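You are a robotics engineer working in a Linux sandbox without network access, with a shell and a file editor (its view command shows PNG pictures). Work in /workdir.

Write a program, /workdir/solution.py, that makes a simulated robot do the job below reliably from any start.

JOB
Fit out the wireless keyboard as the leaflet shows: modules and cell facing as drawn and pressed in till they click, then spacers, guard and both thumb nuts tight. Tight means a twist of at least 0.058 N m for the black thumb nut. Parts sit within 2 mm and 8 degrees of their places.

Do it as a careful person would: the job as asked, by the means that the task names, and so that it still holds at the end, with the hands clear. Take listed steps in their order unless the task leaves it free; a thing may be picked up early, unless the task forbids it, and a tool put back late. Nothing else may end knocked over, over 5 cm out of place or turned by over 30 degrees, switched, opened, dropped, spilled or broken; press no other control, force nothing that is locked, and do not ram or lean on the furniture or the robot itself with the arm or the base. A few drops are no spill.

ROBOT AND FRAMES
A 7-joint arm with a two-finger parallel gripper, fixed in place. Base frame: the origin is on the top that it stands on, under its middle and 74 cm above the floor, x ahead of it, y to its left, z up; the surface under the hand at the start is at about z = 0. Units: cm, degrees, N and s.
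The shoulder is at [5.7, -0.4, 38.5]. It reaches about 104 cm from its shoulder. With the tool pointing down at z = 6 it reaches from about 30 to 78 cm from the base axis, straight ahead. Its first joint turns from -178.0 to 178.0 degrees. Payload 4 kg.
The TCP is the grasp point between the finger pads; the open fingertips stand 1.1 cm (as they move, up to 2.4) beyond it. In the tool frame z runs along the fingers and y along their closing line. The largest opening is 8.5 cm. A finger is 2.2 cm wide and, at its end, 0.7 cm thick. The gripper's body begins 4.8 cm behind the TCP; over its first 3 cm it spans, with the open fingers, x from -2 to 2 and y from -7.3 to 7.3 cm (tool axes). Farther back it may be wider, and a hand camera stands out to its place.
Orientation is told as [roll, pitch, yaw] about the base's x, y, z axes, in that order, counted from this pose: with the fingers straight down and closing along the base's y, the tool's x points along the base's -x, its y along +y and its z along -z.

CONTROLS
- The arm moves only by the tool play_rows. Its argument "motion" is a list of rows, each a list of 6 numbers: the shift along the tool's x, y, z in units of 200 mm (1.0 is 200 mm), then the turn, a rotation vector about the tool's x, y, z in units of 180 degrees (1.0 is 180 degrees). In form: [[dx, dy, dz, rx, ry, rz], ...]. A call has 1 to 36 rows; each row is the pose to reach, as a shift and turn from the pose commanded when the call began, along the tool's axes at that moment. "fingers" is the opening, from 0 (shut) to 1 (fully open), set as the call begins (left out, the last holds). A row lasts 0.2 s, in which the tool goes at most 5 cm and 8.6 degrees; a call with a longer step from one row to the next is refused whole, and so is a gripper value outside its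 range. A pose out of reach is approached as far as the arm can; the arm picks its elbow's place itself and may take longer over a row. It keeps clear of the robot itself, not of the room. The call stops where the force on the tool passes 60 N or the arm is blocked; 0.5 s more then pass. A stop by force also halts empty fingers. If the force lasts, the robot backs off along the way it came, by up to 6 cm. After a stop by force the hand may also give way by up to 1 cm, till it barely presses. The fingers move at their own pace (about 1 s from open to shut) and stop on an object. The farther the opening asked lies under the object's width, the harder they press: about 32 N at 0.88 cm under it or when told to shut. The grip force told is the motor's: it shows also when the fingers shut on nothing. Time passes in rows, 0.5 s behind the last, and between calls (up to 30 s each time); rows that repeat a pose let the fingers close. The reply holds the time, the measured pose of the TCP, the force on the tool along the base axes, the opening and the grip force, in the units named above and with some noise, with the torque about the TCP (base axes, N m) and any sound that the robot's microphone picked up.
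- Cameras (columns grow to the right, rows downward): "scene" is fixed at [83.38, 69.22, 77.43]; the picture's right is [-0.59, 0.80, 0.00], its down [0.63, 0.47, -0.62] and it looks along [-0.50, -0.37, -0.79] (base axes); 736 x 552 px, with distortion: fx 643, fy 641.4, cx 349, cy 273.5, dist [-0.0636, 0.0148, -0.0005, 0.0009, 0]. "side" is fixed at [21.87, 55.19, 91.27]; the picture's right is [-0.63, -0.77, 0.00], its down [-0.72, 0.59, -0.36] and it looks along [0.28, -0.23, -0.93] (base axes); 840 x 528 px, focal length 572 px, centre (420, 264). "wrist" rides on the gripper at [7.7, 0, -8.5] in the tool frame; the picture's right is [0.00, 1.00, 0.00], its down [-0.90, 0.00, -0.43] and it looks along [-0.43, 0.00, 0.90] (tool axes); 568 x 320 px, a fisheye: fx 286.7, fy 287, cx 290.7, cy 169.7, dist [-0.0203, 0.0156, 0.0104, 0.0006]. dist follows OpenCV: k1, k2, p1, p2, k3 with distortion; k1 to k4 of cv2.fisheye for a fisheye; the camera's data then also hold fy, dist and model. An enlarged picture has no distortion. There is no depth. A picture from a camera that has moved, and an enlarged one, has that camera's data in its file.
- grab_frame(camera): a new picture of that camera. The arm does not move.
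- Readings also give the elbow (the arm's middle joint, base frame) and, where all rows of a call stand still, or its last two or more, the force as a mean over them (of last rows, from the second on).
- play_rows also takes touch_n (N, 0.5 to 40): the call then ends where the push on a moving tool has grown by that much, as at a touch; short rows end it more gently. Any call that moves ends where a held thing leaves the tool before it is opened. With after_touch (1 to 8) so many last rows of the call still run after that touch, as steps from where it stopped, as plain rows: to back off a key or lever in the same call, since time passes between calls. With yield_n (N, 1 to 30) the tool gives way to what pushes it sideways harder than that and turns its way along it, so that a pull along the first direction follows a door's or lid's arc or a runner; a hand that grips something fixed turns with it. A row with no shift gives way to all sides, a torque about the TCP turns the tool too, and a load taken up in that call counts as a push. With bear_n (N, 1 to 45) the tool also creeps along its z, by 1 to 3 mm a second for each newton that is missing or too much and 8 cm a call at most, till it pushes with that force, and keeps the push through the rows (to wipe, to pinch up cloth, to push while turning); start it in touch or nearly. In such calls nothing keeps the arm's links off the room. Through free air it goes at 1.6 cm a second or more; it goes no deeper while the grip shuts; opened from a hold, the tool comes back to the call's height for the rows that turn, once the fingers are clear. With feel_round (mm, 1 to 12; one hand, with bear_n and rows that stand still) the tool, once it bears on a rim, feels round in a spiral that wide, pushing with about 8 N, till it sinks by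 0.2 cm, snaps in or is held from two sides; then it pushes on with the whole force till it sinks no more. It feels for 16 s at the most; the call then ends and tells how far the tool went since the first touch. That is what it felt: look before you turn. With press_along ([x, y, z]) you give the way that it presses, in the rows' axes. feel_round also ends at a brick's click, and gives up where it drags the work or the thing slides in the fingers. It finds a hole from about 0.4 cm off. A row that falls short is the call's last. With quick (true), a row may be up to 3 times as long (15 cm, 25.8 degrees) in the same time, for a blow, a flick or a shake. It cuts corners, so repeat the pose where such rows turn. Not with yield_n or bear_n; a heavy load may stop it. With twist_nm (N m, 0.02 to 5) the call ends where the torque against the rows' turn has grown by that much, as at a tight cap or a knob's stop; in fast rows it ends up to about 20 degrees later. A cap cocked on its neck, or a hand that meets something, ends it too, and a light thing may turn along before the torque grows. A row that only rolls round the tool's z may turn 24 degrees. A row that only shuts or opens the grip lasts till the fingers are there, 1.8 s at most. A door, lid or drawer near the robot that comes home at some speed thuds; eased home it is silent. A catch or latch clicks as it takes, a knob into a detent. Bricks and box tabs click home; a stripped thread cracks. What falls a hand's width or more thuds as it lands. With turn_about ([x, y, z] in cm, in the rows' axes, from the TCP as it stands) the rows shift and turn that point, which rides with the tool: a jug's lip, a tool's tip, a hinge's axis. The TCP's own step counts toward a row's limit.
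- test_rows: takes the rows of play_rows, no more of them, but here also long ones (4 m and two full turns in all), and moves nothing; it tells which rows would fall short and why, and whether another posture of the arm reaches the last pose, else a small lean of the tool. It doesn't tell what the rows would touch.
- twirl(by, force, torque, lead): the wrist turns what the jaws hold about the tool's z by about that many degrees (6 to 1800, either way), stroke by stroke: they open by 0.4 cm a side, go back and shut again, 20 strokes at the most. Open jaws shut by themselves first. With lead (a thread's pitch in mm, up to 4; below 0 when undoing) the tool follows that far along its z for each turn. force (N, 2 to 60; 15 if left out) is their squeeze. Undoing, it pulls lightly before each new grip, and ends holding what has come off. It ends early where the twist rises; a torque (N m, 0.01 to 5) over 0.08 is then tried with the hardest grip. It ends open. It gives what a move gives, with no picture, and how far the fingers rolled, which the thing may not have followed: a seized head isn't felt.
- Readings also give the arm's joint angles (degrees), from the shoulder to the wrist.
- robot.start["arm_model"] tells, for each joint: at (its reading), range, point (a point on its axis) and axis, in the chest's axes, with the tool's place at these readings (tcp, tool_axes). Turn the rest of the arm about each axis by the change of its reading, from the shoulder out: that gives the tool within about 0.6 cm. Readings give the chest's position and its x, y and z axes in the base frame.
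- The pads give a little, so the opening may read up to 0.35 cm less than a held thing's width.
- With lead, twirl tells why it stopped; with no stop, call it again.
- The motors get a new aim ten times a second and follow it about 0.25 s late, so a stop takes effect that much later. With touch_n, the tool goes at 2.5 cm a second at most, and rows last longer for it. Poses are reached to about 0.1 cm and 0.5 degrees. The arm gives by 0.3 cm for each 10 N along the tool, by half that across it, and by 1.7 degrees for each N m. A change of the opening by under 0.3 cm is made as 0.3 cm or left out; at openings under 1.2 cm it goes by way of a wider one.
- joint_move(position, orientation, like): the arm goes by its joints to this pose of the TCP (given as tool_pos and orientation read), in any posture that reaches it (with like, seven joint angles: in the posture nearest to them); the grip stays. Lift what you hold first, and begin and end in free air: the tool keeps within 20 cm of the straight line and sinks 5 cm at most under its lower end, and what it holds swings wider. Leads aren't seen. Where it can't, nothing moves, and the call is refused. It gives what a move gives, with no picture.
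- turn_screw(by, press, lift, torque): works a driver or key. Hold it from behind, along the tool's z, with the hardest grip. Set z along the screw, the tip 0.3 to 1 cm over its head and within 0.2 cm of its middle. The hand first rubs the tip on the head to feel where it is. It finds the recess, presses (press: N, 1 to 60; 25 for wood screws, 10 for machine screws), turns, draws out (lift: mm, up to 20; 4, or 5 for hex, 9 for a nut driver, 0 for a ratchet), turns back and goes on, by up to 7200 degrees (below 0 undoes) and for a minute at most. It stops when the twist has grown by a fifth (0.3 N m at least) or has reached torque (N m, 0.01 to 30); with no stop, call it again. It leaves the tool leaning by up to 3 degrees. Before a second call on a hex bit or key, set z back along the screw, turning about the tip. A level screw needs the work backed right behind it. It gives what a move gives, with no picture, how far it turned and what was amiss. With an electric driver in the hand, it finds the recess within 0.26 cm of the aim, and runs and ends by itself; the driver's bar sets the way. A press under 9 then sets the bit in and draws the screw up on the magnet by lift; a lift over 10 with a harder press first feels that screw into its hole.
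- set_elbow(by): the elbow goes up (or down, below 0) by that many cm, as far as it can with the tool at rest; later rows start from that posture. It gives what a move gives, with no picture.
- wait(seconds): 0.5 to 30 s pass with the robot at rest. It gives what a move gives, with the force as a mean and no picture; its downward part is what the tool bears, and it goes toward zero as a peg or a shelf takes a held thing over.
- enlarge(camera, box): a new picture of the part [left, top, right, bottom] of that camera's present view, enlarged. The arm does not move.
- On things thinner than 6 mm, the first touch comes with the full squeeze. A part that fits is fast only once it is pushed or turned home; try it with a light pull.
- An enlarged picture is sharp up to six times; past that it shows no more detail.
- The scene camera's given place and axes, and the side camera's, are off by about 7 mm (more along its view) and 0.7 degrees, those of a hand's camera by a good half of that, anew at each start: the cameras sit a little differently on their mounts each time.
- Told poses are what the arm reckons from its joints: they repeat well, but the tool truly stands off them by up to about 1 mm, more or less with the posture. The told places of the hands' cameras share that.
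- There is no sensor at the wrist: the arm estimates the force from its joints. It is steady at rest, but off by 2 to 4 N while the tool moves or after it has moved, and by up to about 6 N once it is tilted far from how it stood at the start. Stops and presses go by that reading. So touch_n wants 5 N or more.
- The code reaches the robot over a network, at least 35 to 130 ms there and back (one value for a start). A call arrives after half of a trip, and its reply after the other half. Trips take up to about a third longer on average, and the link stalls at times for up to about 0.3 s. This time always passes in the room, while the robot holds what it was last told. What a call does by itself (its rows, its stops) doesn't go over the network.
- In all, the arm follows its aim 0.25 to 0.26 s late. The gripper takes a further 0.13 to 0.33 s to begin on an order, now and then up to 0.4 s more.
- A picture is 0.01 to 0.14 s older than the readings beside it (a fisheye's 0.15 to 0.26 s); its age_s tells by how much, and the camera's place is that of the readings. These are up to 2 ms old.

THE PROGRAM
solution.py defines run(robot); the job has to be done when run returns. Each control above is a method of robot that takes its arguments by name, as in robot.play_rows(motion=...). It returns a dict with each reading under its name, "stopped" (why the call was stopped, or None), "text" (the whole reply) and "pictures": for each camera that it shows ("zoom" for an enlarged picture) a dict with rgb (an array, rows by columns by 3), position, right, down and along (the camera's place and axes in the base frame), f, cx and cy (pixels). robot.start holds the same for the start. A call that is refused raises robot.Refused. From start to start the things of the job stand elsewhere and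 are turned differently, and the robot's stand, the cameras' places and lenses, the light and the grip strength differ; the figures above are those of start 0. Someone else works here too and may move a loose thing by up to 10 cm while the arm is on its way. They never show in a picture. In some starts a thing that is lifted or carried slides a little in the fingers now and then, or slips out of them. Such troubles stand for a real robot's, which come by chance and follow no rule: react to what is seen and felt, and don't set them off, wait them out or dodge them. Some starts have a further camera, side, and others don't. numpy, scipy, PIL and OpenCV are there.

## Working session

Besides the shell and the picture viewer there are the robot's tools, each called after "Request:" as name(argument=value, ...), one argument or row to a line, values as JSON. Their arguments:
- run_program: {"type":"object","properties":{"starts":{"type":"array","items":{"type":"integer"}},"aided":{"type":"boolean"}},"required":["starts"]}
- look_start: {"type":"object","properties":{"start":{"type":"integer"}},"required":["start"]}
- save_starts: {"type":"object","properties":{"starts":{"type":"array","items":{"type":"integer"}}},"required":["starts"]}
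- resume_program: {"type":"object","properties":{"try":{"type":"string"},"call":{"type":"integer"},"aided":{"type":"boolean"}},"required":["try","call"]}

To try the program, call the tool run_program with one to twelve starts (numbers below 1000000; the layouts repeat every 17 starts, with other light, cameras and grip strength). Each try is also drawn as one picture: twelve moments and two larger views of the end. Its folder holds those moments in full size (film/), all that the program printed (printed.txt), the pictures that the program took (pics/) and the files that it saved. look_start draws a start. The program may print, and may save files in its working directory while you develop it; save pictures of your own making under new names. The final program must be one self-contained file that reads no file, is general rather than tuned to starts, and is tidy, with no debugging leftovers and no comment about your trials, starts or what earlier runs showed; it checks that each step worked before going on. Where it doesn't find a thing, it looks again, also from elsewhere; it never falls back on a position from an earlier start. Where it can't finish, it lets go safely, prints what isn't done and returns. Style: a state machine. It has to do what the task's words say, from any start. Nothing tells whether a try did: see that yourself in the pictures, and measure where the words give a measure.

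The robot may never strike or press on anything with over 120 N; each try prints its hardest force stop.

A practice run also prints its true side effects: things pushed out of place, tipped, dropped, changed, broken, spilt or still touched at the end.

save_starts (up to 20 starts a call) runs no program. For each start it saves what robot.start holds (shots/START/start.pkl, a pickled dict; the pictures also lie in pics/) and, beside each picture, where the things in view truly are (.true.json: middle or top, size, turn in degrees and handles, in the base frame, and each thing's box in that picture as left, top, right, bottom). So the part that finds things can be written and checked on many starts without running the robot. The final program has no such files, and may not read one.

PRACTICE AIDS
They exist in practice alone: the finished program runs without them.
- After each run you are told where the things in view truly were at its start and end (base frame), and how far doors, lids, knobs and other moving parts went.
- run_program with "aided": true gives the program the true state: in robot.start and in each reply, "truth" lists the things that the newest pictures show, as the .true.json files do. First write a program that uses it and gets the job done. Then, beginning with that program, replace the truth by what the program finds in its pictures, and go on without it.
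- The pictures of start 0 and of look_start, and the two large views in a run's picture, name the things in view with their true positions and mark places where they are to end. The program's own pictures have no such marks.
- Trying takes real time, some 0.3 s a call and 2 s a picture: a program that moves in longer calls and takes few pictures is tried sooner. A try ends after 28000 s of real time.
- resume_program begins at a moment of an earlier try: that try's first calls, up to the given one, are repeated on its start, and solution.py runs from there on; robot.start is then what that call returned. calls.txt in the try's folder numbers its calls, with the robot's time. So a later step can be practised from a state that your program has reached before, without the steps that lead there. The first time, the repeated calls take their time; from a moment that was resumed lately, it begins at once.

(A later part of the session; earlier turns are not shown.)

```bash
cd /workdir; ls; ls src dev; wc -l src/*; cat dev/mk.sh
```

```text
__pycache__
dev
pics
runs
shots
solution.py
src
src_old
start0
v
dev:
ba.py
ba3.pkl
base.py
cal
collect.py
cols.pkl
common.py
dbg.py
ds.py
e1.py
ed.py
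fit2.py
fit_kb.py
fit_parts.py
heldset.py
mk.sh
mont.py
off.py
ortho.py
pics.py
resume.py
st.py
t1.py
t10.py
t11.py
t12.py
t13.py
t14.py
t15.py
t16.py
t17.py
t2.py
t20.py
t21.py
t22.py
t23.py
t24.py
t3.py
t4.py
t5.py
t6.py
t7.py
t8.py
t9.py
t_board.py
t_grip.py
t_kin.py
t_stand.py
vis0.py
x1.py
x2.py
x3.py
x_press.py
x_push.py

src:
s0_geom.py
s1_models.py
s2_vision.py
s3_arm.py
s4_plan.py
s5_eyes.py
s6_job.py
  186 src/s0_geom.py
  104 src/s1_models.py
  353 src/s2_vision.py
  202 src/s3_arm.py
  368 src/s4_plan.py
  154 src/s5_eyes.py
  472 src/s6_job.py
 1839 total
cd /workdir; if [ "$1" = final ]; then cat src/s*.py | grep -v '#dbg$' > solution.py; else cat src/s*.py dev/dbg.py $1 > solution.py; fi; python -m py_compile solution.py
```

```bash
cd /workdir; cat src/s6_job.py | head -520
```

```text
# ---------------------------------------------------------------- finding the parts

class Finder:
    """Looks for loose parts and enters them in the room."""
    AREAS = [(-22, 0), (22, 0), (0, 0), (-22, -20), (22, -20), (-36, 14), (36, 14), (0, -22), (-44, -6), (44, -6)]

    def __init__(self, eyes, room):
        self.eyes, self.room = eyes, room

    def ground(self, spot):
        return np.median(self.room.floor(ring(0.6, 0, 9, spot[:2])[:, :2], ("board", "fixtures", "keyboard", "guard")))

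    def taken(self, spot, within):
        return any(norm(T[:3, 3] - spot) < within for name, (_, T) in self.room.things.items() if name in PART_NAMES)

    def examine(self, step, spot):
        """Looks closely at a spot; tells whether the part lies there."""
        views, fits = self.eyes.look(spot, 4.2), []
        if len(views) < 2:
            return False
        seeds = [point for _, point in blobs(step.kind, views, self.room, spot, 4) if norm(point - spot) < 3][:1] or [spot]
        for seed in seeds:
            fits.append(recognise(step.kind, views, seed, self.ground(seed)))
            if len(seeds) < 3 and norm(fits[-1].pose[:2, 3] - seed[:2]) > 0.6:
                seeds.append(fits[-1].pose[:3, 3])
        fit = max(fits, key=lambda fit: fit.credit * (not self.taken(fit.pose[:3, 3], 0.9)))
        note(f"examine {step.name}: credit {fit.credit:.2f} support {fit.support:.2f} tilt {angle(fit.pose[:3, 2], Z):.0f} yaw {heading(fit.pose[:3, 0]):.0f}", fit.pose[:3, 3], len(fits))  #dbg
        if fit.credit < 0.55 or self.taken(fit.pose[:3, 3], 0.9):
            return False
        corners = carry(fit.pose, SHAPES[step.kind].corners)
        sunk = (self.room.floor(corners[:, :2], ("board",)) - corners[:, 2]).max()
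        self.room.things[step.name] = SHAPES[step.kind], nudged(fit.pose, Z * sunk * (0 < sunk < 0.25))
        return True

    def search(self, steps, middle, radius, tries=4):
        """Surveys an area, then examines the likeliest spots for each part; tells whether all were found."""
        views = self.eyes.look(middle, radius, 2 * radius)
        for step in steps if views else ():
            spots = [spot for _, spot in blobs(step.kind, views, self.room, middle, radius) if not self.taken(spot, 1.2)]
            any(self.examine(step, spot) for spot in spots[:tries])
        return all(step.name in self.room.things for step in steps)

    def find(self, step, last_seen):
        """Looks where the part was last seen, then round there, then all over the work place."""
        kit = self.room.things["board"][1]
        if step.kind == "guard":
            return self.find_guard(kit @ pose([0, 8.5, 0]) if last_seen is None else level(last_seen, 0))
        if last_seen is not None:
            spot = np.r_[last_seen[:2, 3], self.ground(last_seen[:3, 3]) + 0.7]
            if self.examine(step, spot) or self.search([step], spot, 13, 3):
                return True
        areas = sorted(self.AREAS, key=lambda area: np.hypot(area[0] - 8 * step.side, area[1]))
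        return any(self.search([step], carry(kit, [*area, BOARD_TOP]), 19) for area in areas)

    def find_guard(self, near):
        shape, kit = SHAPES["guard"], self.room.things["board"][1]
        anywhere = range(-90, 90, 3), (1.85, 1.15, 0.15, 3.2, 4.3, 5.2)
        for start, reach, (turns, heights) in [(near, 1.5, (range(-4, 5, 2), (1.85,))), (near, 11, anywhere)] \
                + [(kit @ pose([x, 0, 0]), 14, anywhere) for x in (0, -22, 22)]:
            views = self.eyes.look(start[:3, 3] + Z * 2, 11 + reach, 24 + 1.5 * reach)
            fits = [Fit(shape, guess, views, (8, 6, 4, 3, 2), (1, 1, 0.5, 3, 3, 2)) for height in heights if views
                    for guess in sweep_level(shape, nudged(start, Z * height), views, (reach, reach), turns)]
            best = max(fits, key=lambda fit: fit.support, default=None)
            if best and reach > 2 and best.support > 0.4:
                views = self.eyes.look(best.pose[:3, 3], 12.5, 26)
                best = views and Fit(shape, best.pose, views, (8, 6, 4, 3, 2), (1, 1, 0.5, 3, 3, 2))
            if best: note(f"guard support {best.support:.2f}", gap(kit, best.pose))  #dbg
            if best and best.support > 0.6:
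                flat = angle(best.pose[:3, 2], Z) < 2
                self.room.things["guard"] = shape, level(best.pose, best.pose[2, 3]) if flat else best.pose
                return True
        return False


# ---------------------------------------------------------------- the job

# A step's seat is the part's final pose in the kit's frame. Coming down, the part first meets the keyboard at the height
# entry above its seat, and it comes to rest at the height landing, from where it has to be pressed or screwed home.
Step = collections.namedtuple("Step", "name kind seat entry landing side")
STEPS = [Step(f"{paint} module", paint, pose([x, ROW, SOCKET_TOP + 0.33]), 0.55, 0.43, -1) for paint, (x, *_) in SOCKETS.items()] \
    + [Step("cell", "cell", pose([HOLDER, ROW, DECK + 0.86]), 1.25, 0.49, -1)] \
    + [Step(f"{side} spacer", "spacer", pose([x, ROW, DECK + 1.0], turn(Z * 30)), 2.89, 0, 1) for side, x in zip(SIDES, STUDS)] \
    + [Step("guard", "guard", pose([0, ROW, DECK + 2.15]), 0.89, 0, 0)] \
    + [Step(f"{side} thumb nut", "nut", pose([x, ROW, DECK + 3.18]), 0.59, 0.42, 1) for side, x in zip(SIDES, STUDS)]
PART_NAMES = [step.name for step in STEPS]
CLICKING = (*SOCKETS, "cell")
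PITCH_MM, TIGHT_NM = 0.7, 0.1
MOST_SETBACKS, MOST_PICKS = 10, 14


class Job:
    """The state machine. Each state is a method that returns the next one; a Setback leads to recover."""

    def __init__(self, robot):
        self.arm, self.room = Arm(robot), Room()
        self.pilot = Pilot(self.arm, Kinematics(robot.start), self.room)
        self.eyes = Eyes(self.arm, self.pilot, self.room)
        self.planner, self.finder = Planner(self.pilot, self.room), Finder(self.eyes, self.room)
        self.cameras = itertools.cycle([camera for camera in ("scene", "side") if camera in self.eyes.lenses])
        self.todo, self.kit, self.ready = list(STEPS), None, False
        self.held, self.width, self.last_seen, self.placed = None, 0, None, None
        self.setbacks, self.picks, self.shunned, self.clicks, self.presses = 0, 0, [], 0, 0

    def run(self):
        state = self.find_kit
        state = getattr(self, "first", state)  #dbg
        while state:
            keep(self, state)  #dbg
            try:
                state = state()
            except Setback as setback:
                print(f"{state.__name__}: {setback}")
                self.setbacks += 1
                state = self.recover if self.setbacks <= MOST_SETBACKS else self.finish

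    @property
    def step(self):
        return self.todo[0]

    @property
    def shape(self):
        return SHAPES[self.step.kind]

    @property
    def seat(self):
        return self.room.things["keyboard"][1] @ self.step.seat

    @property
    def clicked(self):
        return self.arm.clicks > self.clicks

    # -------- getting to know the place

    def find_kit(self):
        self.furnish(self.eyes.find_board(next(self.cameras)))
        self.room.things["leaflet"] = LEAFLET_ZONE, self.kit
        self.arm.glide(nudged(self.arm.pose, Z * max(0, 37 - self.arm.pose[2, 3])), 3)
        above = self.kit @ pose([0, -4, 36], hand_axes(-90))
        self.pilot.hub = self.pilot.posture(nudged(above, -8 * Z))
        self.pilot.travel(above)
        return self.calibrate

    def furnish(self, kit):
        self.kit = kit
        self.room.things.update(board=(BOARD, kit), fixtures=(FIXTURES, kit), keyboard=(KEYBOARD, kit))

    def calibrate(self):
        self.furnish(self.eyes.calibrate(self.kit))
        self.room.things["leaflet"] = LEAFLET, self.eyes.find_leaflet(self.kit)
        self.ready, self.setbacks = True, 0
        note("kit", self.kit[:3, 3], heading(self.kit[:3, 0]))  #dbg
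        return self.survey

    def survey(self):
        self.finder.find(next(step for step in STEPS if step.kind == "guard"), None)
        for side in (1, -1):
            self.finder.search([step for step in STEPS if step.side == side], carry(self.kit, [22 * side, 0, BOARD_TOP]), 19)
        return self.begin_step

    def begin_step(self):
        if not self.todo:
            return self.finish
        self.setbacks, self.picks, self.shunned, self.last_seen = 0, 0, [], None
        self.clicks, self.presses = self.arm.clicks, 0
        return self.pick if self.step.name in self.room.things else self.locate

    def locate(self):
        """Finds the part anew, and goes on with whatever it still needs."""
        name, kind = self.step.name, self.step.kind
        self.room.things.pop(name, None)
        if not self.finder.find(self.step, self.last_seen):
            self.setbacks += 3
            raise Setback(f"the {name} was not found")
        self.last_seen = self.room.things[name][1]
        aside, above, tilt = self.misfit(self.last_seen)
        if aside > 0.3 or tilt > 12 or not -0.3 < above < self.step.entry + 0.15:
            return self.pick
        self.placed = self.seat_like(self.last_seen)
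        if kind == "nut":
            return self.take_nut
        if kind in CLICKING and not self.clicked and self.presses < (2 if above < 0.3 else aside < 0.2):
            return self.press_home
        return self.check if above < 0.15 or self.clicked else self.pick

    # -------- handling a part

    def pick(self):
        name, kind = self.step.name, self.step.kind
        self.last_seen = T = self.room.things[name][1]
        self.picks, self.clicks, self.presses = self.picks + 1, self.arm.clicks, 0
        if self.picks > MOST_PICKS:
            return self.finish
        grasp = self.planner.choose(name, kind, T, self.shunned) or self.planner.choose(name, kind, T, self.shunned, -0.1)
        if grasp is None:
            raise Setback(f"there is no room to grip the {name}")
        note(f"grasp width {grasp.width:.1f} open {grasp.opening:.1f} lean {angle((T @ grasp.grip)[:3, 2], -Z):.0f} work {grasp.work:.1f} cost {grasp.cost:.2f}")  #dbg
        self.arm.fingers(grasp.opening)
        self.pilot.travel(nudged(T @ grasp.grip, Z * HOVER), grasp.posture)
        fit = Fit(self.shape, T, [self.snap(T)], (14, 10, 6, 4, 3, 2), (0.15, 0.15, 0.02, 0.3, 0.3, 2))
        note(f"hover support {fit.support:.2f}", gap(T, fit.pose))  #dbg
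        if fit.support < 0.4 or norm(gap(T, fit.pose)[:3]) > 0.3:
            raise Setback(f"the {name} is not where it was")
        T = fit.pose
        self.shunned.append(T @ grasp.grip)
        self.reach_down(T @ grasp.grip, grasp)
        self.arm.fingers(0)
        note("shut", self.arm.opening, self.arm.reply["grasp_force"])  #dbg
        if abs(self.arm.opening - grasp.width) > 0.3:
            self.arm.fingers(grasp.opening)
            raise Setback(f"the fingers did not close on the {name} as planned")
        del self.room.things[name]
        self.hold(inverse(self.arm.pose) @ T, grasp.width)
        self.arm.glide(nudged(self.arm.pose, Z * HOVER), 0.7)
        if not self.measure_held():
            raise Setback(f"the {name} was not made out between the fingers")
        self.shunned.pop()
        return self.lay_down if grasp.work else self.bring

    def reach_down(self, T, grasp):
        """Lowers the open fingers round the part; where they must come close to the floor, they feel for it."""
        self.arm.settle(nudged(T, Z * HOVER))
        if self.arm.feel(0.15 - HOVER, 0.25) and self.arm.pose[2, 3] > T[2, 3] + 0.3:
            raise Setback("the fingers met something on the way down")
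        shut, spread = (carry(T, finger_points(round(opening, 2))) for opening in (grasp.width, grasp.opening))
        spare = (shut[:, 2] - self.room.floor(shut[:, :2], ("board",))).min()
        growth = spread[:, 2].min() - shut[:, 2].min()
        if spare < 0.2 and self.arm.feel(-(spare + growth + 0.5), 0.08):
            note(f"floor felt; spare {spare:.2f} growth {growth:.2f} change {self.arm.pose[2, 3] - T[2, 3] + growth + spare:.2f}")  #dbg
            self.arm.glide(nudged(self.arm.pose, Z * (growth + 0.03)), 0.2)
        else:
            self.arm.glide(T, 0.2)
            self.arm.settle(T)

    def hold(self, held, width):
        self.held, self.width = held, width
        self.pilot.load = np.zeros((0, 3)) if held is None else carry(held, self.shape.corners)

    def snap(self, T):
        return self.eyes.snap(T[:3, 3], 20 if self.step.kind == "guard" else self.shape.radius + 1.0)

    def feel_held(self):
        if self.arm.opening < self.width - 0.35:
            raise Setback(f"the {self.step.name} has left the fingers")

    def measure_held(self):
        """Looks where the part is between the fingers; tells whether it was made out."""
        self.arm.rest()
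        self.feel_held()
        T = self.arm.pose @ self.held
        fit = follow(self.step.kind, self.snap(T), T, self.arm.pose)
        note(f"held support {fit.support:.2f}", gap(self.held, inverse(self.arm.pose) @ fit.pose))  #dbg
        if fit.support > 0.42:
            self.hold(inverse(self.arm.pose) @ fit.pose, self.width)
        return fit.support > 0.42

    def let_go(self):
        self.last_seen = self.arm.pose @ self.held
        self.arm.fingers(self.width + 0.7)
        self.hold(None, 0)
        self.arm.rest()
        self.arm.glide(nudged(self.arm.pose, Z * HOVER), 0.7)

    def lay_down(self):
        way, T, rest = self.planner.laying(self.step.name, self.step.kind, self.held, self.width)
        self.arm.trace(way)
        sure = self.measure_held()
        lowest = min(carry(T, self.pilot.load)[:, 2].min() + 0.1, carry(T, finger_points(round(self.width, 2)))[:, 2].min() - 0.05)
        floor = T[2, 3] - lowest + self.kit[2, 3] + BOARD_TOP
        if self.arm.feel(floor - self.arm.pose[2, 3], 0.2):
            note("touched", self.arm.pose[2, 3] - floor)  #dbg
            if sure and self.arm.pose[2, 3] > floor + 0.7:
                self.room.things[f"obstacle {len(self.room.things)}"] = OBSTACLE, level(rest, 0)
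                raise Setback("the place to lay the part down is not free")
        self.let_go()
        self.last_seen = rest
        return self.locate

    # -------- fitting a part

    def seat_like(self, T):
        """Of the poses in which the part sits right, the one most like T."""
        return min((self.seat @ pose(R=like) for like in likes(self.step.kind, True)), key=lambda seat: norm(gap(seat, T)[3:]))

    def misfit(self, T):
        """How far the part is beside its seat and above it, and how far it is turned from it."""
        offset = gap(self.seat_like(T), T)
        return norm(offset[:2]), offset[2], norm(offset[3:])

    def sight_keyboard(self):
        """Takes the keyboard's pose as the hand's camera sees it from here: it has play in its nest, and the arm has small errors."""
        view, before = self.eyes.snap(self.seat[:3, 3], 5), self.room.things["keyboard"][1]
        things = [(self.shape, self.arm.pose @ self.held)] + [self.room.things[step.name] for step in STEPS if step not in self.todo]
        view.masks += [(shape, T) for shape, T in things if "glass" not in shape.paints]
        guesses = [before] + sweep_level(KEYBOARD, before, [view], (0.35, 0.35), (0,), 0.05)
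        fit = max((Fit(KEYBOARD, guess, [view], (8, 6, 4, 3, 2), (0.15, 0.15, 0.02, 0.05, 0.05, 0.2)) for guess in guesses),
                  key=lambda fit: fit.support)
        note(f"keyboard support {fit.support:.2f}", carry(fit.pose, self.step.seat[:3, 3]) - self.seat[:3, 3], gap(self.kit, fit.pose))  #dbg
        if fit.support > 0.45:
            self.room.things["keyboard"] = KEYBOARD, level(fit.pose, self.kit[2, 3])

    def over_seat(self, seat, height):
        """The hand's pose with the held part that far above its entry to the seat."""
        return nudged(seat @ inverse(self.held), Z * (self.step.entry + height))

    def bring(self):
        for self.placed in self.planner.seatings(self.step, self.seat, self.held, self.width)[:12]:
            way = self.pilot.way(self.over_seat(self.placed, HOVER), HOVER + self.step.entry)
            if way:
                self.arm.trace(way)
                return self.line_up
        return self.lay_down

    def line_up(self):
        for height in (1.0, 0.4):
            if not self.measure_held():
                raise Setback(f"the {self.step.name} was not made out between the fingers")
            if height < 1.0:
                self.sight_keyboard()
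            seatings = self.planner.seatings(self.step, self.seat, self.held, self.width)
            if not seatings or norm(gap(self.arm.pose, self.over_seat(seatings[0], 0))[3:]) > 35:
                raise Setback(f"the {self.step.name} has slid in the fingers")
            self.placed = seatings[0]
            self.arm.glide(self.over_seat(self.placed, height), height / 2)
        self.arm.settle(self.over_seat(self.placed, 0.4))
        return self.set_down

    def offset(self):
        """Where the held part is, counted from its seat."""
        return gap(self.placed, self.arm.pose @ self.held)[:3]

    def set_down(self):
        """Lowers the part till it is borne. A module that comes down beside its socket's mouth is lifted and lowered anew."""
        name, kind, _, entry, landing, _ = self.step
        aim = np.zeros(3)
        for tries_left in (3, 2, 1, 0):
            touched = self.arm.feel(landing - 0.45 - self.offset()[2], 0.06 if kind in SOCKETS else 0.15)
            note(f"touch {touched} landing {landing}", gap(self.placed, self.arm.pose @ self.held))  #dbg
            if kind not in SOCKETS or norm(self.offset()[:2]) < 0.05 or not tries_left:
                break
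            aim -= 0.6 * self.offset() * [1, 1, 0]
            self.arm.glide(nudged(self.over_seat(self.placed, 0.2), aim), 0.3)
        if kind not in CLICKING and self.offset()[2] > min(landing + 0.25, entry - 0.07):
            self.arm.bear(8, feel_round=2.5)
            note(f"felt round", self.offset(), self.arm.reply["text"][-200:])  #dbg
        if self.offset()[2] > landing + (0.12 if kind == "nut" else 0.3):
            raise Setback(f"the {name} did not go into its place")
        self.feel_held()
        if kind == "nut":
            return self.tighten
        self.let_go()
        if kind not in CLICKING or self.clicked:
            return self.check
        if not self.stands(nudged(self.placed, Z * landing), [self.snap(self.placed)]):
            raise Setback(f"the {name} does not stand on its seat")
        return self.press_home

    def above_seat(self, opening, tips):
        """Brings the fingers over the part on its seat; gives the pose with the fingertips at that point, counted from the seat."""
        self.arm.fingers(opening)
        poses = [self.seat @ pose(tips + Z * tip_depth(opening), hand_axes(azimuth)) for azimuth in (-90, 90, 0, 180)]
        for T in sorted(poses[:2], key=lambda T: norm(gap(self.arm.pose, T)[3:])) + poses[2:]:
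            above = nudged(T, Z * HOVER)
            if norm(gap(self.arm.pose, above) * [1, 1, 1, 0.1, 0.1, 0.1]) < 2.5:
                self.arm.glide(above, 0.5)
            else:
                q = self.pilot.approach(T, HOVER, self.arm.joints)
                if q is None:
                    continue
                self.pilot.travel(above, q)
            self.arm.settle(above)
            return T
        raise Setback("the seat is out of reach")

    def press_home(self):
        """Presses the part that stands loose on its seat with the shut fingertips, harder and harder till it clicks."""
        name, kind, _, _, landing, _ = self.step
        over = np.array([0, -0.25 if kind in SOCKETS else 0, 5])
        T = self.above_seat(0, over - Z * self.shape.cast(over, -Z[None])[1][0])
        self.arm.feel(-HOVER - 0.2, 0.2)
        note("top", self.arm.pose[2, 3] - T[2, 3])  #dbg
        if self.arm.pose[2, 3] > T[2, 3] + landing + 0.35:
            raise Setback("the fingers met something on the way down")
        for force in (16, 24, 30, 36):
            if not self.clicked:
                self.arm.bear(force)
                note(f"bear {force}", self.arm.pose[2, 3] - T[2, 3], self.arm.reply["force"])  #dbg
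        self.arm.bear(4)
        note("eased", self.arm.pose[2, 3] - T[2, 3], self.arm.reply["force"])  #dbg
        self.arm.glide(nudged(self.arm.pose, Z * HOVER), 0.7)
        self.arm.fingers(4)
        self.last_seen, self.presses = self.placed, self.presses + 1
        if not self.clicked:
            raise Setback(f"the {name} did not click")
        return self.check

    def take_nut(self):
        T = self.above_seat(2.5, Z * (self.misfit(self.last_seen)[1] - 0.4))
        if self.arm.feel(-HOVER, 0.25) and self.arm.pose[2, 3] > T[2, 3] + 0.3:
            raise Setback("the fingers met something on the way down")
        return self.tighten

    def tighten(self):
        """Turns the nut till it is tight, and once more to make sure."""
        self.last_seen, stops = self.placed, 0
        self.hold(None, 0)
        for _ in range(7):
            self.arm.call("twirl", by=120 if stops else 720, force=15, torque=TIGHT_NM, lead=PITCH_MM)
            stops = stops + 1 if "twist" in (self.arm.stopped or "") else 0
            note("twirl", self.arm.reply.get("fingers rolled"), self.arm.stopped, self.arm.pose[2, 3])  #dbg
            if stops == 2:
                self.arm.glide(nudged(self.arm.pose, Z * HOVER), 0.7)
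                return self.check
        raise Setback(f"the {self.step.name} did not come tight")

    def stands(self, T, views):
        """Whether the views show the part in that pose."""
        guesses = [T] + sweep_level(self.shape, T, views, (0.15, 0.15), (0,), 0.03)
        fit = max((Fit(self.shape, guess, views, (8, 6, 4, 3, 2), (0.1, 0.1, 0.05 if len(views) < 2 else 0.3, 1, 1, 5)) for guess in guesses),
                  key=lambda fit: fit.support)
        offset = gap(T, fit.pose)
        note(f"stands support {fit.support:.2f}", offset)  #dbg
        return fit.support > 0.42 and norm(offset[:2]) < 0.2 and abs(offset[2]) < 0.2 and angle(fit.pose[:3, 2], T[:3, 2]) < 7

    def check(self):
        self.room.things[self.step.name] = self.shape, self.placed
        if not self.stands(self.placed, [self.snap(self.placed)]):
            views = self.eyes.look(self.placed[:3, 3], self.shape.radius + 2.5, 19 + self.shape.radius / 2)
            if not views or not self.stands(self.placed, views):
                raise Setback(f"the {self.step.name} does not look seated")
        self.todo.pop(0)
        return self.begin_step

    # -------- when things go wrong, and the end

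    def back_off(self):
        """Lifts the hand clear; a held part that does not come along is let go."""
        if self.held is not None:
            self.last_seen = self.arm.pose @ self.held
            if self.arm.opening < self.width - 0.35:
                self.hold(None, 0)
        if self.room.clearance(carry(self.arm.pose, self.pilot.hand())) < 2.5 and self.arm.feel(HOVER, 0.3, 12) and self.held is not None:
            self.let_go()

    def recover(self):
        if not self.ready:
            return self.find_kit
        self.back_off()
        if self.held is not None and self.arm.opening > self.width - 0.35:
            return self.lay_down
        self.hold(None, 0)
        return self.locate

    def finish(self):
        try:
            if self.ready and self.todo:
                self.back_off()
            if self.held is not None:
                self.lay_down()
            if self.pilot.hub is not None:
                self.pilot.travel(self.pilot.kinematics.forward(self.pilot.hub)[0], self.pilot.hub)
        except Setback as setback:
            print(f"finish: {setback}")
            if self.held is not None:
                self.arm.feel(-self.arm.pose[2, 3], 0.4)
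                self.let_go()
        print("Not done: " + ", ".join(step.name for step in self.todo) if self.todo else "The keyboard is fitted out.")


def run(robot):
    Job(robot).run()
```

```bash
cd /workdir; cat src/s0_geom.py src/s1_models.py
```

```text
"""Fits out the wireless keyboard: three modules, the cell, two spacers, the guard and two thumb nuts.

Lengths are in cm, angles in degrees, and poses are 4 x 4 matrices in the robot's base frame.
Every thing is known as a set of painted convex solids. The same solids serve to find it in the
pictures and to keep the hand clear of it.
"""
import collections
import functools
import itertools

import cv2
import numpy as np
from scipy.linalg import block_diag
from scipy.ndimage import gaussian_filter
from scipy.optimize import least_squares
from scipy.spatial import ConvexHull
from scipy.spatial.transform import Rotation

X, Y, Z = np.eye(3)


class Setback(Exception):
    """A step did not work; the state machine decides how to go on."""


class Refusal(Setback):
    """The robot would not take an order, and nothing moved."""


# ---------------------------------------------------------------- geometry

def turn(vector):
    return cv2.Rodrigues(np.radians(np.asarray(vector, float)))[0]


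def turn_of(R):
    return np.degrees(Rotation.from_matrix(R[:3, :3]).as_rotvec())


def pose(p=(0, 0, 0), R=None):
    T = np.eye(4)
    T[:3, 3] = p
    if R is not None:
        T[:3, :3] = R
    return T


def inverse(T):
    return pose(-T[:3, :3].T @ T[:3, 3], T[:3, :3].T)


def carry(T, points):
    return np.asarray(points, float) @ T[:3, :3].T + T[:3, 3]


def nudged(T, shift=(0, 0, 0), spin=(0, 0, 0)):
    """The pose shifted, and turned about its own origin, along the axes of its parent frame."""
    return pose(T[:3, 3] + shift, turn(spin) @ T[:3, :3])


def gap(A, B):
    """The shift and the turn that lead from pose A to pose B."""
    return np.r_[B[:3, 3] - A[:3, 3], turn_of(B[:3, :3] @ A[:3, :3].T)]


def norm(v):
    return np.linalg.norm(v, axis=-1)


def unit(v):
    return v / (norm(v)[..., None] + 1e-12)


def angle(a, b):
    return np.degrees(np.arccos(np.clip(unit(a) @ unit(b), -1, 1)))


def wrap(a):
    return (a + 180) % 360 - 180


def heading(v):
    return np.degrees(np.arctan2(v[1], v[0]))


def righting(a, b=Z):
    """The least turn that brings direction a to direction b."""
    axis = np.cross(a, b)
    return turn(unit(axis if norm(axis) > 1e-9 else np.cross(a, X + 0.3 * Y)) * angle(a, b))


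def level(T, z):
    """The pose set upright at the height z."""
    return pose([T[0, 3], T[1, 3], z], righting(T[:3, 2]) @ T[:3, :3])


def hand_axes(azimuth, pitch=0.0, roll=0.0):
    """Fingers down and the camera toward azimuth; a pitch above 0 leans the hand away from the camera's side."""
    return turn(Z * azimuth) @ np.diag([1.0, -1.0, -1.0]) @ turn(Y * pitch) @ turn(X * roll)


def span(half, middle=0.0):
    return middle - half, middle + half


def ladder(reach, step):
    return np.arange(-int(reach / step), int(reach / step) + 1) * step


def box(x, y, z):
    return np.array(list(itertools.product(x, y, z)), float)


def ring(radius, z, sides=24, at=(0, 0)):
    a = np.arange(sides) * 2 * np.pi / sides
    return np.c_[at[0] + radius * np.cos(a), at[1] + radius * np.sin(a), np.full(sides, z)]


def rod(radius, z, sides=24, at=(0, 0)):
    return np.vstack([ring(radius, height, sides, at) for height in z])


def skin(x, y, z, step):
    """Points spread over the faces of a box."""
    axes = [np.linspace(a, b, max(2, int(np.ceil(abs(b - a) / step)) + 1)) for a, b in (x, y, z)]
    grid = box(*axes)
    return grid[((grid == grid.min(0)) | (grid == grid.max(0))).any(1)]


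class Shape:
    """Painted convex solids, with points strung along their edges."""

    def __init__(self, solids, spacing=0.1):
        self.paints = np.array([paint for paint, _ in solids])
        self.solids = [np.asarray(points, float) for _, points in solids]
        self.corners = np.vstack(self.solids)
        planes, edges = [], []
        for k, points in enumerate(self.solids):
            hull = ConvexHull(points)
            faces = hull.equations
            planes.append(np.unique(faces.round(6), axis=0))
            for i, j in [(i, j) for i, row in enumerate(hull.neighbors) for j in row if j > i]:
                bend = faces[i, :3] @ faces[j, :3]
                a, b = points[list(set(hull.simplices[i]) & set(hull.simplices[j]))]
                if bend < 0.99999 and norm(b - a) > 0.01:
                    count = max(1, int(norm(b - a) / spacing))
                    rest = np.r_[unit(b - a), faces[i, :3], faces[j, :3], bend > 0.85, k]
                    edges += [np.r_[a + (b - a) * (n + 0.5) / count, rest] for n in range(count)]
        self.first = np.cumsum([0] + [len(p) for p in planes[:-1]])
        self.planes = np.vstack(planes).astype(np.float32)
        edges = np.array(edges)
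        self.dots, self.tangents, self.left, self.right = np.split(edges[:, :12], 4, axis=1)
        self.smooth, self.owner = edges[:, 12] > 0, edges[:, 13].astype(int)
        self.low, self.high, self.radius = self.corners.min(0), self.corners.max(0), norm(self.corners).max()
        hull = np.unique(ConvexHull(self.corners).equations.round(3), axis=0)
        stable = hull[((-hull[:, :3] * hull[:, 3:]) @ hull[:, :3].T + hull[:, 3]).max(1) < 0.04]
        self.ups, self.heights = unit(-stable[:, :3]), -stable[:, 3]
        self.bold = np.array([norm(np.ptp(points, axis=0)) > 0.65 for points in self.solids])[self.owner]

    def cast(self, origin, rays):
        """For each ray, the solid that it meets first (-1 for none) and how far off that is."""
        slope = self.planes[:, :3] @ rays.T.astype(np.float32)
        slope[slope == 0] = 1e-9
        far = -(self.planes[:, :3] @ origin + self.planes[:, 3]).astype(np.float32)[:, None] / slope
        enter = np.maximum.reduceat(np.where(slope < 0, far, -np.inf), self.first)
        leave = np.minimum.reduceat(np.where(slope > 0, far, np.inf), self.first)
        enter[(enter >= leave) | (enter < 0)] = np.inf
        depth = enter.min(0)
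        return np.where(np.isfinite(depth), enter.argmin(0), -1), depth

    def edges_seen(self, eye, fine=True):
        """The indices of the edge points that show from there; those of tiny solids only if fine."""
        toward, paints = eye - self.dots, self.paints[self.owner]
        left, right = (self.left * toward).sum(1) > 0, (self.right * toward).sum(1) > 0
        index = np.flatnonzero(np.where(self.smooth, left != right, left | right | (paints == "glass"))
                               & (self.bold | fine) & (paints != "unseen"))
        toward, aside = toward[index], 0.02 * unit(np.cross(self.tangents[index], toward[index]))
        open_air = self.cast(eye, unit(-toward))[1] > norm(toward) - np.where(self.smooth[index], 0.3, 0.03)
        beside = [self.cast(eye, unit(s * aside - toward))[0] == self.owner[index] for s in (-1, 1)]
        return index[open_air & (beside[0] | beside[1]) | (paints[index] == "glass")]

    def distance(self, points):
        """How far each point lies outside the solids, at the least."""
        heights = self.planes[:, :3] @ points.T.astype(np.float32) + self.planes[:, 3:]
        return np.maximum.reduceat(heights, self.first).min(0)


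# ---------------------------------------------------------------- the things

COLOURS = dict(white=(200, 200, 200), black=(35, 35, 38), hole=(5, 5, 5), blue=(30, 50, 130), red=(150, 40, 35),
               purple=(80, 35, 110), gold=(170, 135, 65), steel=(120, 120, 120), unseen=(170, 170, 160))

# Each paint's shades, from the dullest to the one under glare.
SHADES = dict(blue=[(12, 22, 60), (25, 42, 105), (70, 80, 145), (165, 168, 200)],
              red=[(70, 12, 14), (140, 30, 34), (160, 85, 92), (215, 175, 185)],
              purple=[(45, 18, 70), (90, 45, 130), (130, 100, 160), (185, 165, 205)],
              green=[(8, 42, 18), (28, 95, 48), (60, 160, 95), (85, 170, 115)],
              gold=[(22, 35, 10), (55, 65, 22), (100, 75, 22), (185, 135, 45), (235, 210, 110)],
              black=[(8, 18, 14), (12, 12, 12), (30, 30, 33), (65, 65, 72)],
              steel=[(85, 85, 85), (140, 140, 145), (245, 245, 255)],
              hole=[(0, 0, 0), (12, 7, 3)])

TELLTALES = dict(blue=dict(blue=1), red=dict(red=1), purple=dict(purple=1, black=0.3, gold=0.3), cell=dict(green=1, red=1),
                 spacer=dict(gold=1), nut=dict(black=1))

# The kit's frame lies on the table under the middle of the green board: x to the right, y toward the leaflet.
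BOARD_TOP, DECK, ROW = 1.0, 2.2, -0.65
SOCKET_TOP, STUD_TOP, STUDS, HOLDER = DECK + 0.7, DECK + 2.89, (-9.4, 9.4), -5.8
SIDES = ("left", "right")
SOCKETS = dict(blue=(-1.6, 1.052, 1.675, 0.762, 12), red=(2.3, 0.921, 0.914, 0.635, 6), purple=(6.0, 0.67, 1.294, 0.381, 9))


def keyboard_solids():
    solids = [("white", box(span(10.2), (-5.0, 2.17), (DECK - 0.01, DECK))),
              ("unseen", box(span(9.65), (-10.4, -4.65), (DECK, DECK + 1.65)))]
    for paint, (x, half_x, half_y, row, count) in SOCKETS.items():
        solids += [(paint, box(span(half_x + 0.257, x), span(half_y + 0.257, ROW), (DECK, DECK + 0.003))),
                   ("black", box(span(half_x, x), span(half_y, ROW), (DECK, SOCKET_TOP)))]
    for x in STUDS:
        solids += [("gold", rod(0.553, (DECK, DECK + 0.003), 24, (x, ROW))),
                   ("steel", np.vstack([rod(0.198, (DECK, STUD_TOP - 0.19), 16, (x, ROW)), ring(0.08, STUD_TOP, 16, (x, ROW))]))]
    solids.append(("black", box(span(0.941, HOLDER), span(2.843, ROW), (DECK, DECK + 0.163))))
    for paint, side in (("red", 1), ("black", -1)):
        solids.append((paint, box(span(0.589, HOLDER), span(0.137, ROW + side * 2.708), (DECK, DECK + 1.378))))
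        solids += [("steel", box(span(0.084, HOLDER + x), span(0.3, ROW + side * 1.8), (DECK, DECK + 1.08))) for x in (-0.841, 0.841)]
    return solids


def fixture_solids():
    """The keyboard's nest, and the foam blocks, pegs, rails and pins that the parts came on."""
    wood = [box(span(11.1), (-11.5, 3.0), (0, DECK - 0.2))]
    wood += [box(span(0.2, x), span(0.3, y), (0, 1.65)) for x in span(0.93, -17.5) for y in span(1.8, -4)]
    wood += [box(span(0.3, x), span(2.2, 8.5), (0, 1.7)) for x in span(6.4)]
    wood += [rod(0.17, (0, 2.0), 8, (x, y)) for x in (17, 23) for y in (4.5, -4)]
    foam = [box(span(half_x, x), span(half_y, y), (0, 1.7))
            for x, y, half_x, half_y in ((-23.5, 5.5, 1.05, 1.7), (-17.5, 5.5, 0.92, 0.95), (-23.5, -4, 0.67, 1.3))]
    return [("gold", points) for points in wood] + [("black", points) for points in foam]


def leaflet_solids():
    """A leaning sheet on a prop, printed with a frame of panels; its origin lies under the middle of its foot."""
    face = pose([0, 0, 0.3], turn(X * 60))
    panels = [box(x, y, (0, 0.01)) for x in ((-20.1, 0), (0, 20.1)) for y in ((1.0, 9.75), (9.75, 18.45), (18.45, 27.25))]
    return [("paper", carry(face, points)) for points in panels + [box(span(21), (0.15, 30.3), (-0.4, 0))]] \
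        + [("unseen", [(x, y, z) for x in span(20.9) for y, z in ((0.6, 0), (15.4, 26), (19.5, 0))])]


KEYBOARD = Shape(keyboard_solids(), 0.15)
BOARD = Shape([("mat", box(span(29), span(11.5), (0, BOARD_TOP)))], 50)
FIXTURES = Shape(fixture_solids(), 5)
LEAFLET = Shape(leaflet_solids(), 0.5)
STAND = Shape([("unseen", box((-9, 15), (-12, 23), (0, 10.3))), ("unseen", rod(6, (0, 30), 8, (6, 0))),
               ("unseen", rod(5, (0, 90), 8, (-3, 17)))], 50)
OBSTACLE = Shape([("unseen", rod(1.5, (0, 3), 8))], 50)
LEAFLET_ZONE = Shape([("unseen", [(x, y, z) for x in (-34, 34) for y, z in ((12, 0), (26, 27), (40, 27), (40, 0))])], 50)


def module_solids(paint, half_x, half_y, fittings, pads=True):
    """A module's frame lies in the middle of its board; its marked end is toward y."""
    row, count = SOCKETS[paint][3:]
    solids = [(paint, box(span(half_x), span(half_y), span(0.08)))]
    solids += [(finish, box(span(half), y, (0.08, top))) for finish, half, y, top in fittings]
    for x in (-row, row):
        solids.append(("black", box(span(0.125, x), span(0.127 * count), (-0.33, -0.08))))
        for y in (np.arange(count) - (count - 1) / 2) * 0.254:
            solids.append(("gold", box(span(0.034, x), span(0.034, y), (-0.88, -0.33))))
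            solids += [("gold", rod(0.097, (0.08, 0.082), 12, (x, y)))] * pads
    return solids


def lying(points):
    return points[:, [0, 2, 1]]


SHAPES = dict(
    blue=Shape(module_solids("blue", 0.9, 1.65, [("steel", 0.41, (1.04, 1.7), 0.4), ("black", 0.35, (-0.6, 0.1), 0.175)])),
    red=Shape(module_solids("red", 0.8, 1.4, [("steel", 0.485, (-1.18, 0.28), 0.3)])),
    purple=Shape(module_solids("purple", 0.7, 1.9, [("black", 0.6, (-1.8, 1.2), 0.295), ("gold", 0.45, (1.2, 1.91), 0.195)], False)),
    cell=Shape([("green", lying(rod(0.705, (-2.33, 1.25)))), ("red", lying(rod(0.705, (1.25, 2.34)))),
                ("steel", lying(rod(0.7, (-2.48, -2.33)))), ("steel", lying(rod(0.27, (2.34, 2.48))))]),
    spacer=Shape([("gold", rod(0.6, span(1.0), 6)), ("hole", rod(0.22, span(1.002), 6))]),
    nut=Shape([("black", np.vstack([rod(0.79, (-0.28, 0.34)), rod(0.73, (-0.35, 0.42)), ring(0.44, -0.45)])), ("black", rod(0.44, (-0.88, -0.45))),
               ("hole", rod(0.21, (-0.882, 0.422)))]))
SHAPES["guard"] = Shape([("glass", np.vstack([rod(0.5, span(0.15), 16, (x, y)) for x in span(9.7) for y in span(2.2)]))]
                        + [("glass", rod(0.22, span(0.15), 16, (x, 0))) for x in STUDS], 0.12)
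MARKS = dict(dict.fromkeys(SOCKETS, [1.5 * Y, -1.5 * Y, X]), cell=[2 * Y, -2 * Y], spacer=[Z, -Z], nut=[Z, -Z])

# The grips from straight above with which a part can be seated: the pads' offsets along it, and their depths below its origin.
SEATING_GRIPS = dict(dict.fromkeys(SOCKETS, ((0, -0.3, 0.3, -0.6, 0.6), (0.5, 0.4))), cell=((0, -0.25, 0.25), (0.45, 0.3)),
                     spacer=((0, -0.4, 0.4), (0.4, 0.1, -0.2)), nut=((0,), (0.5, 0.3)), guard=((1.4,), (0.4, 0.2, 0.05)))
```

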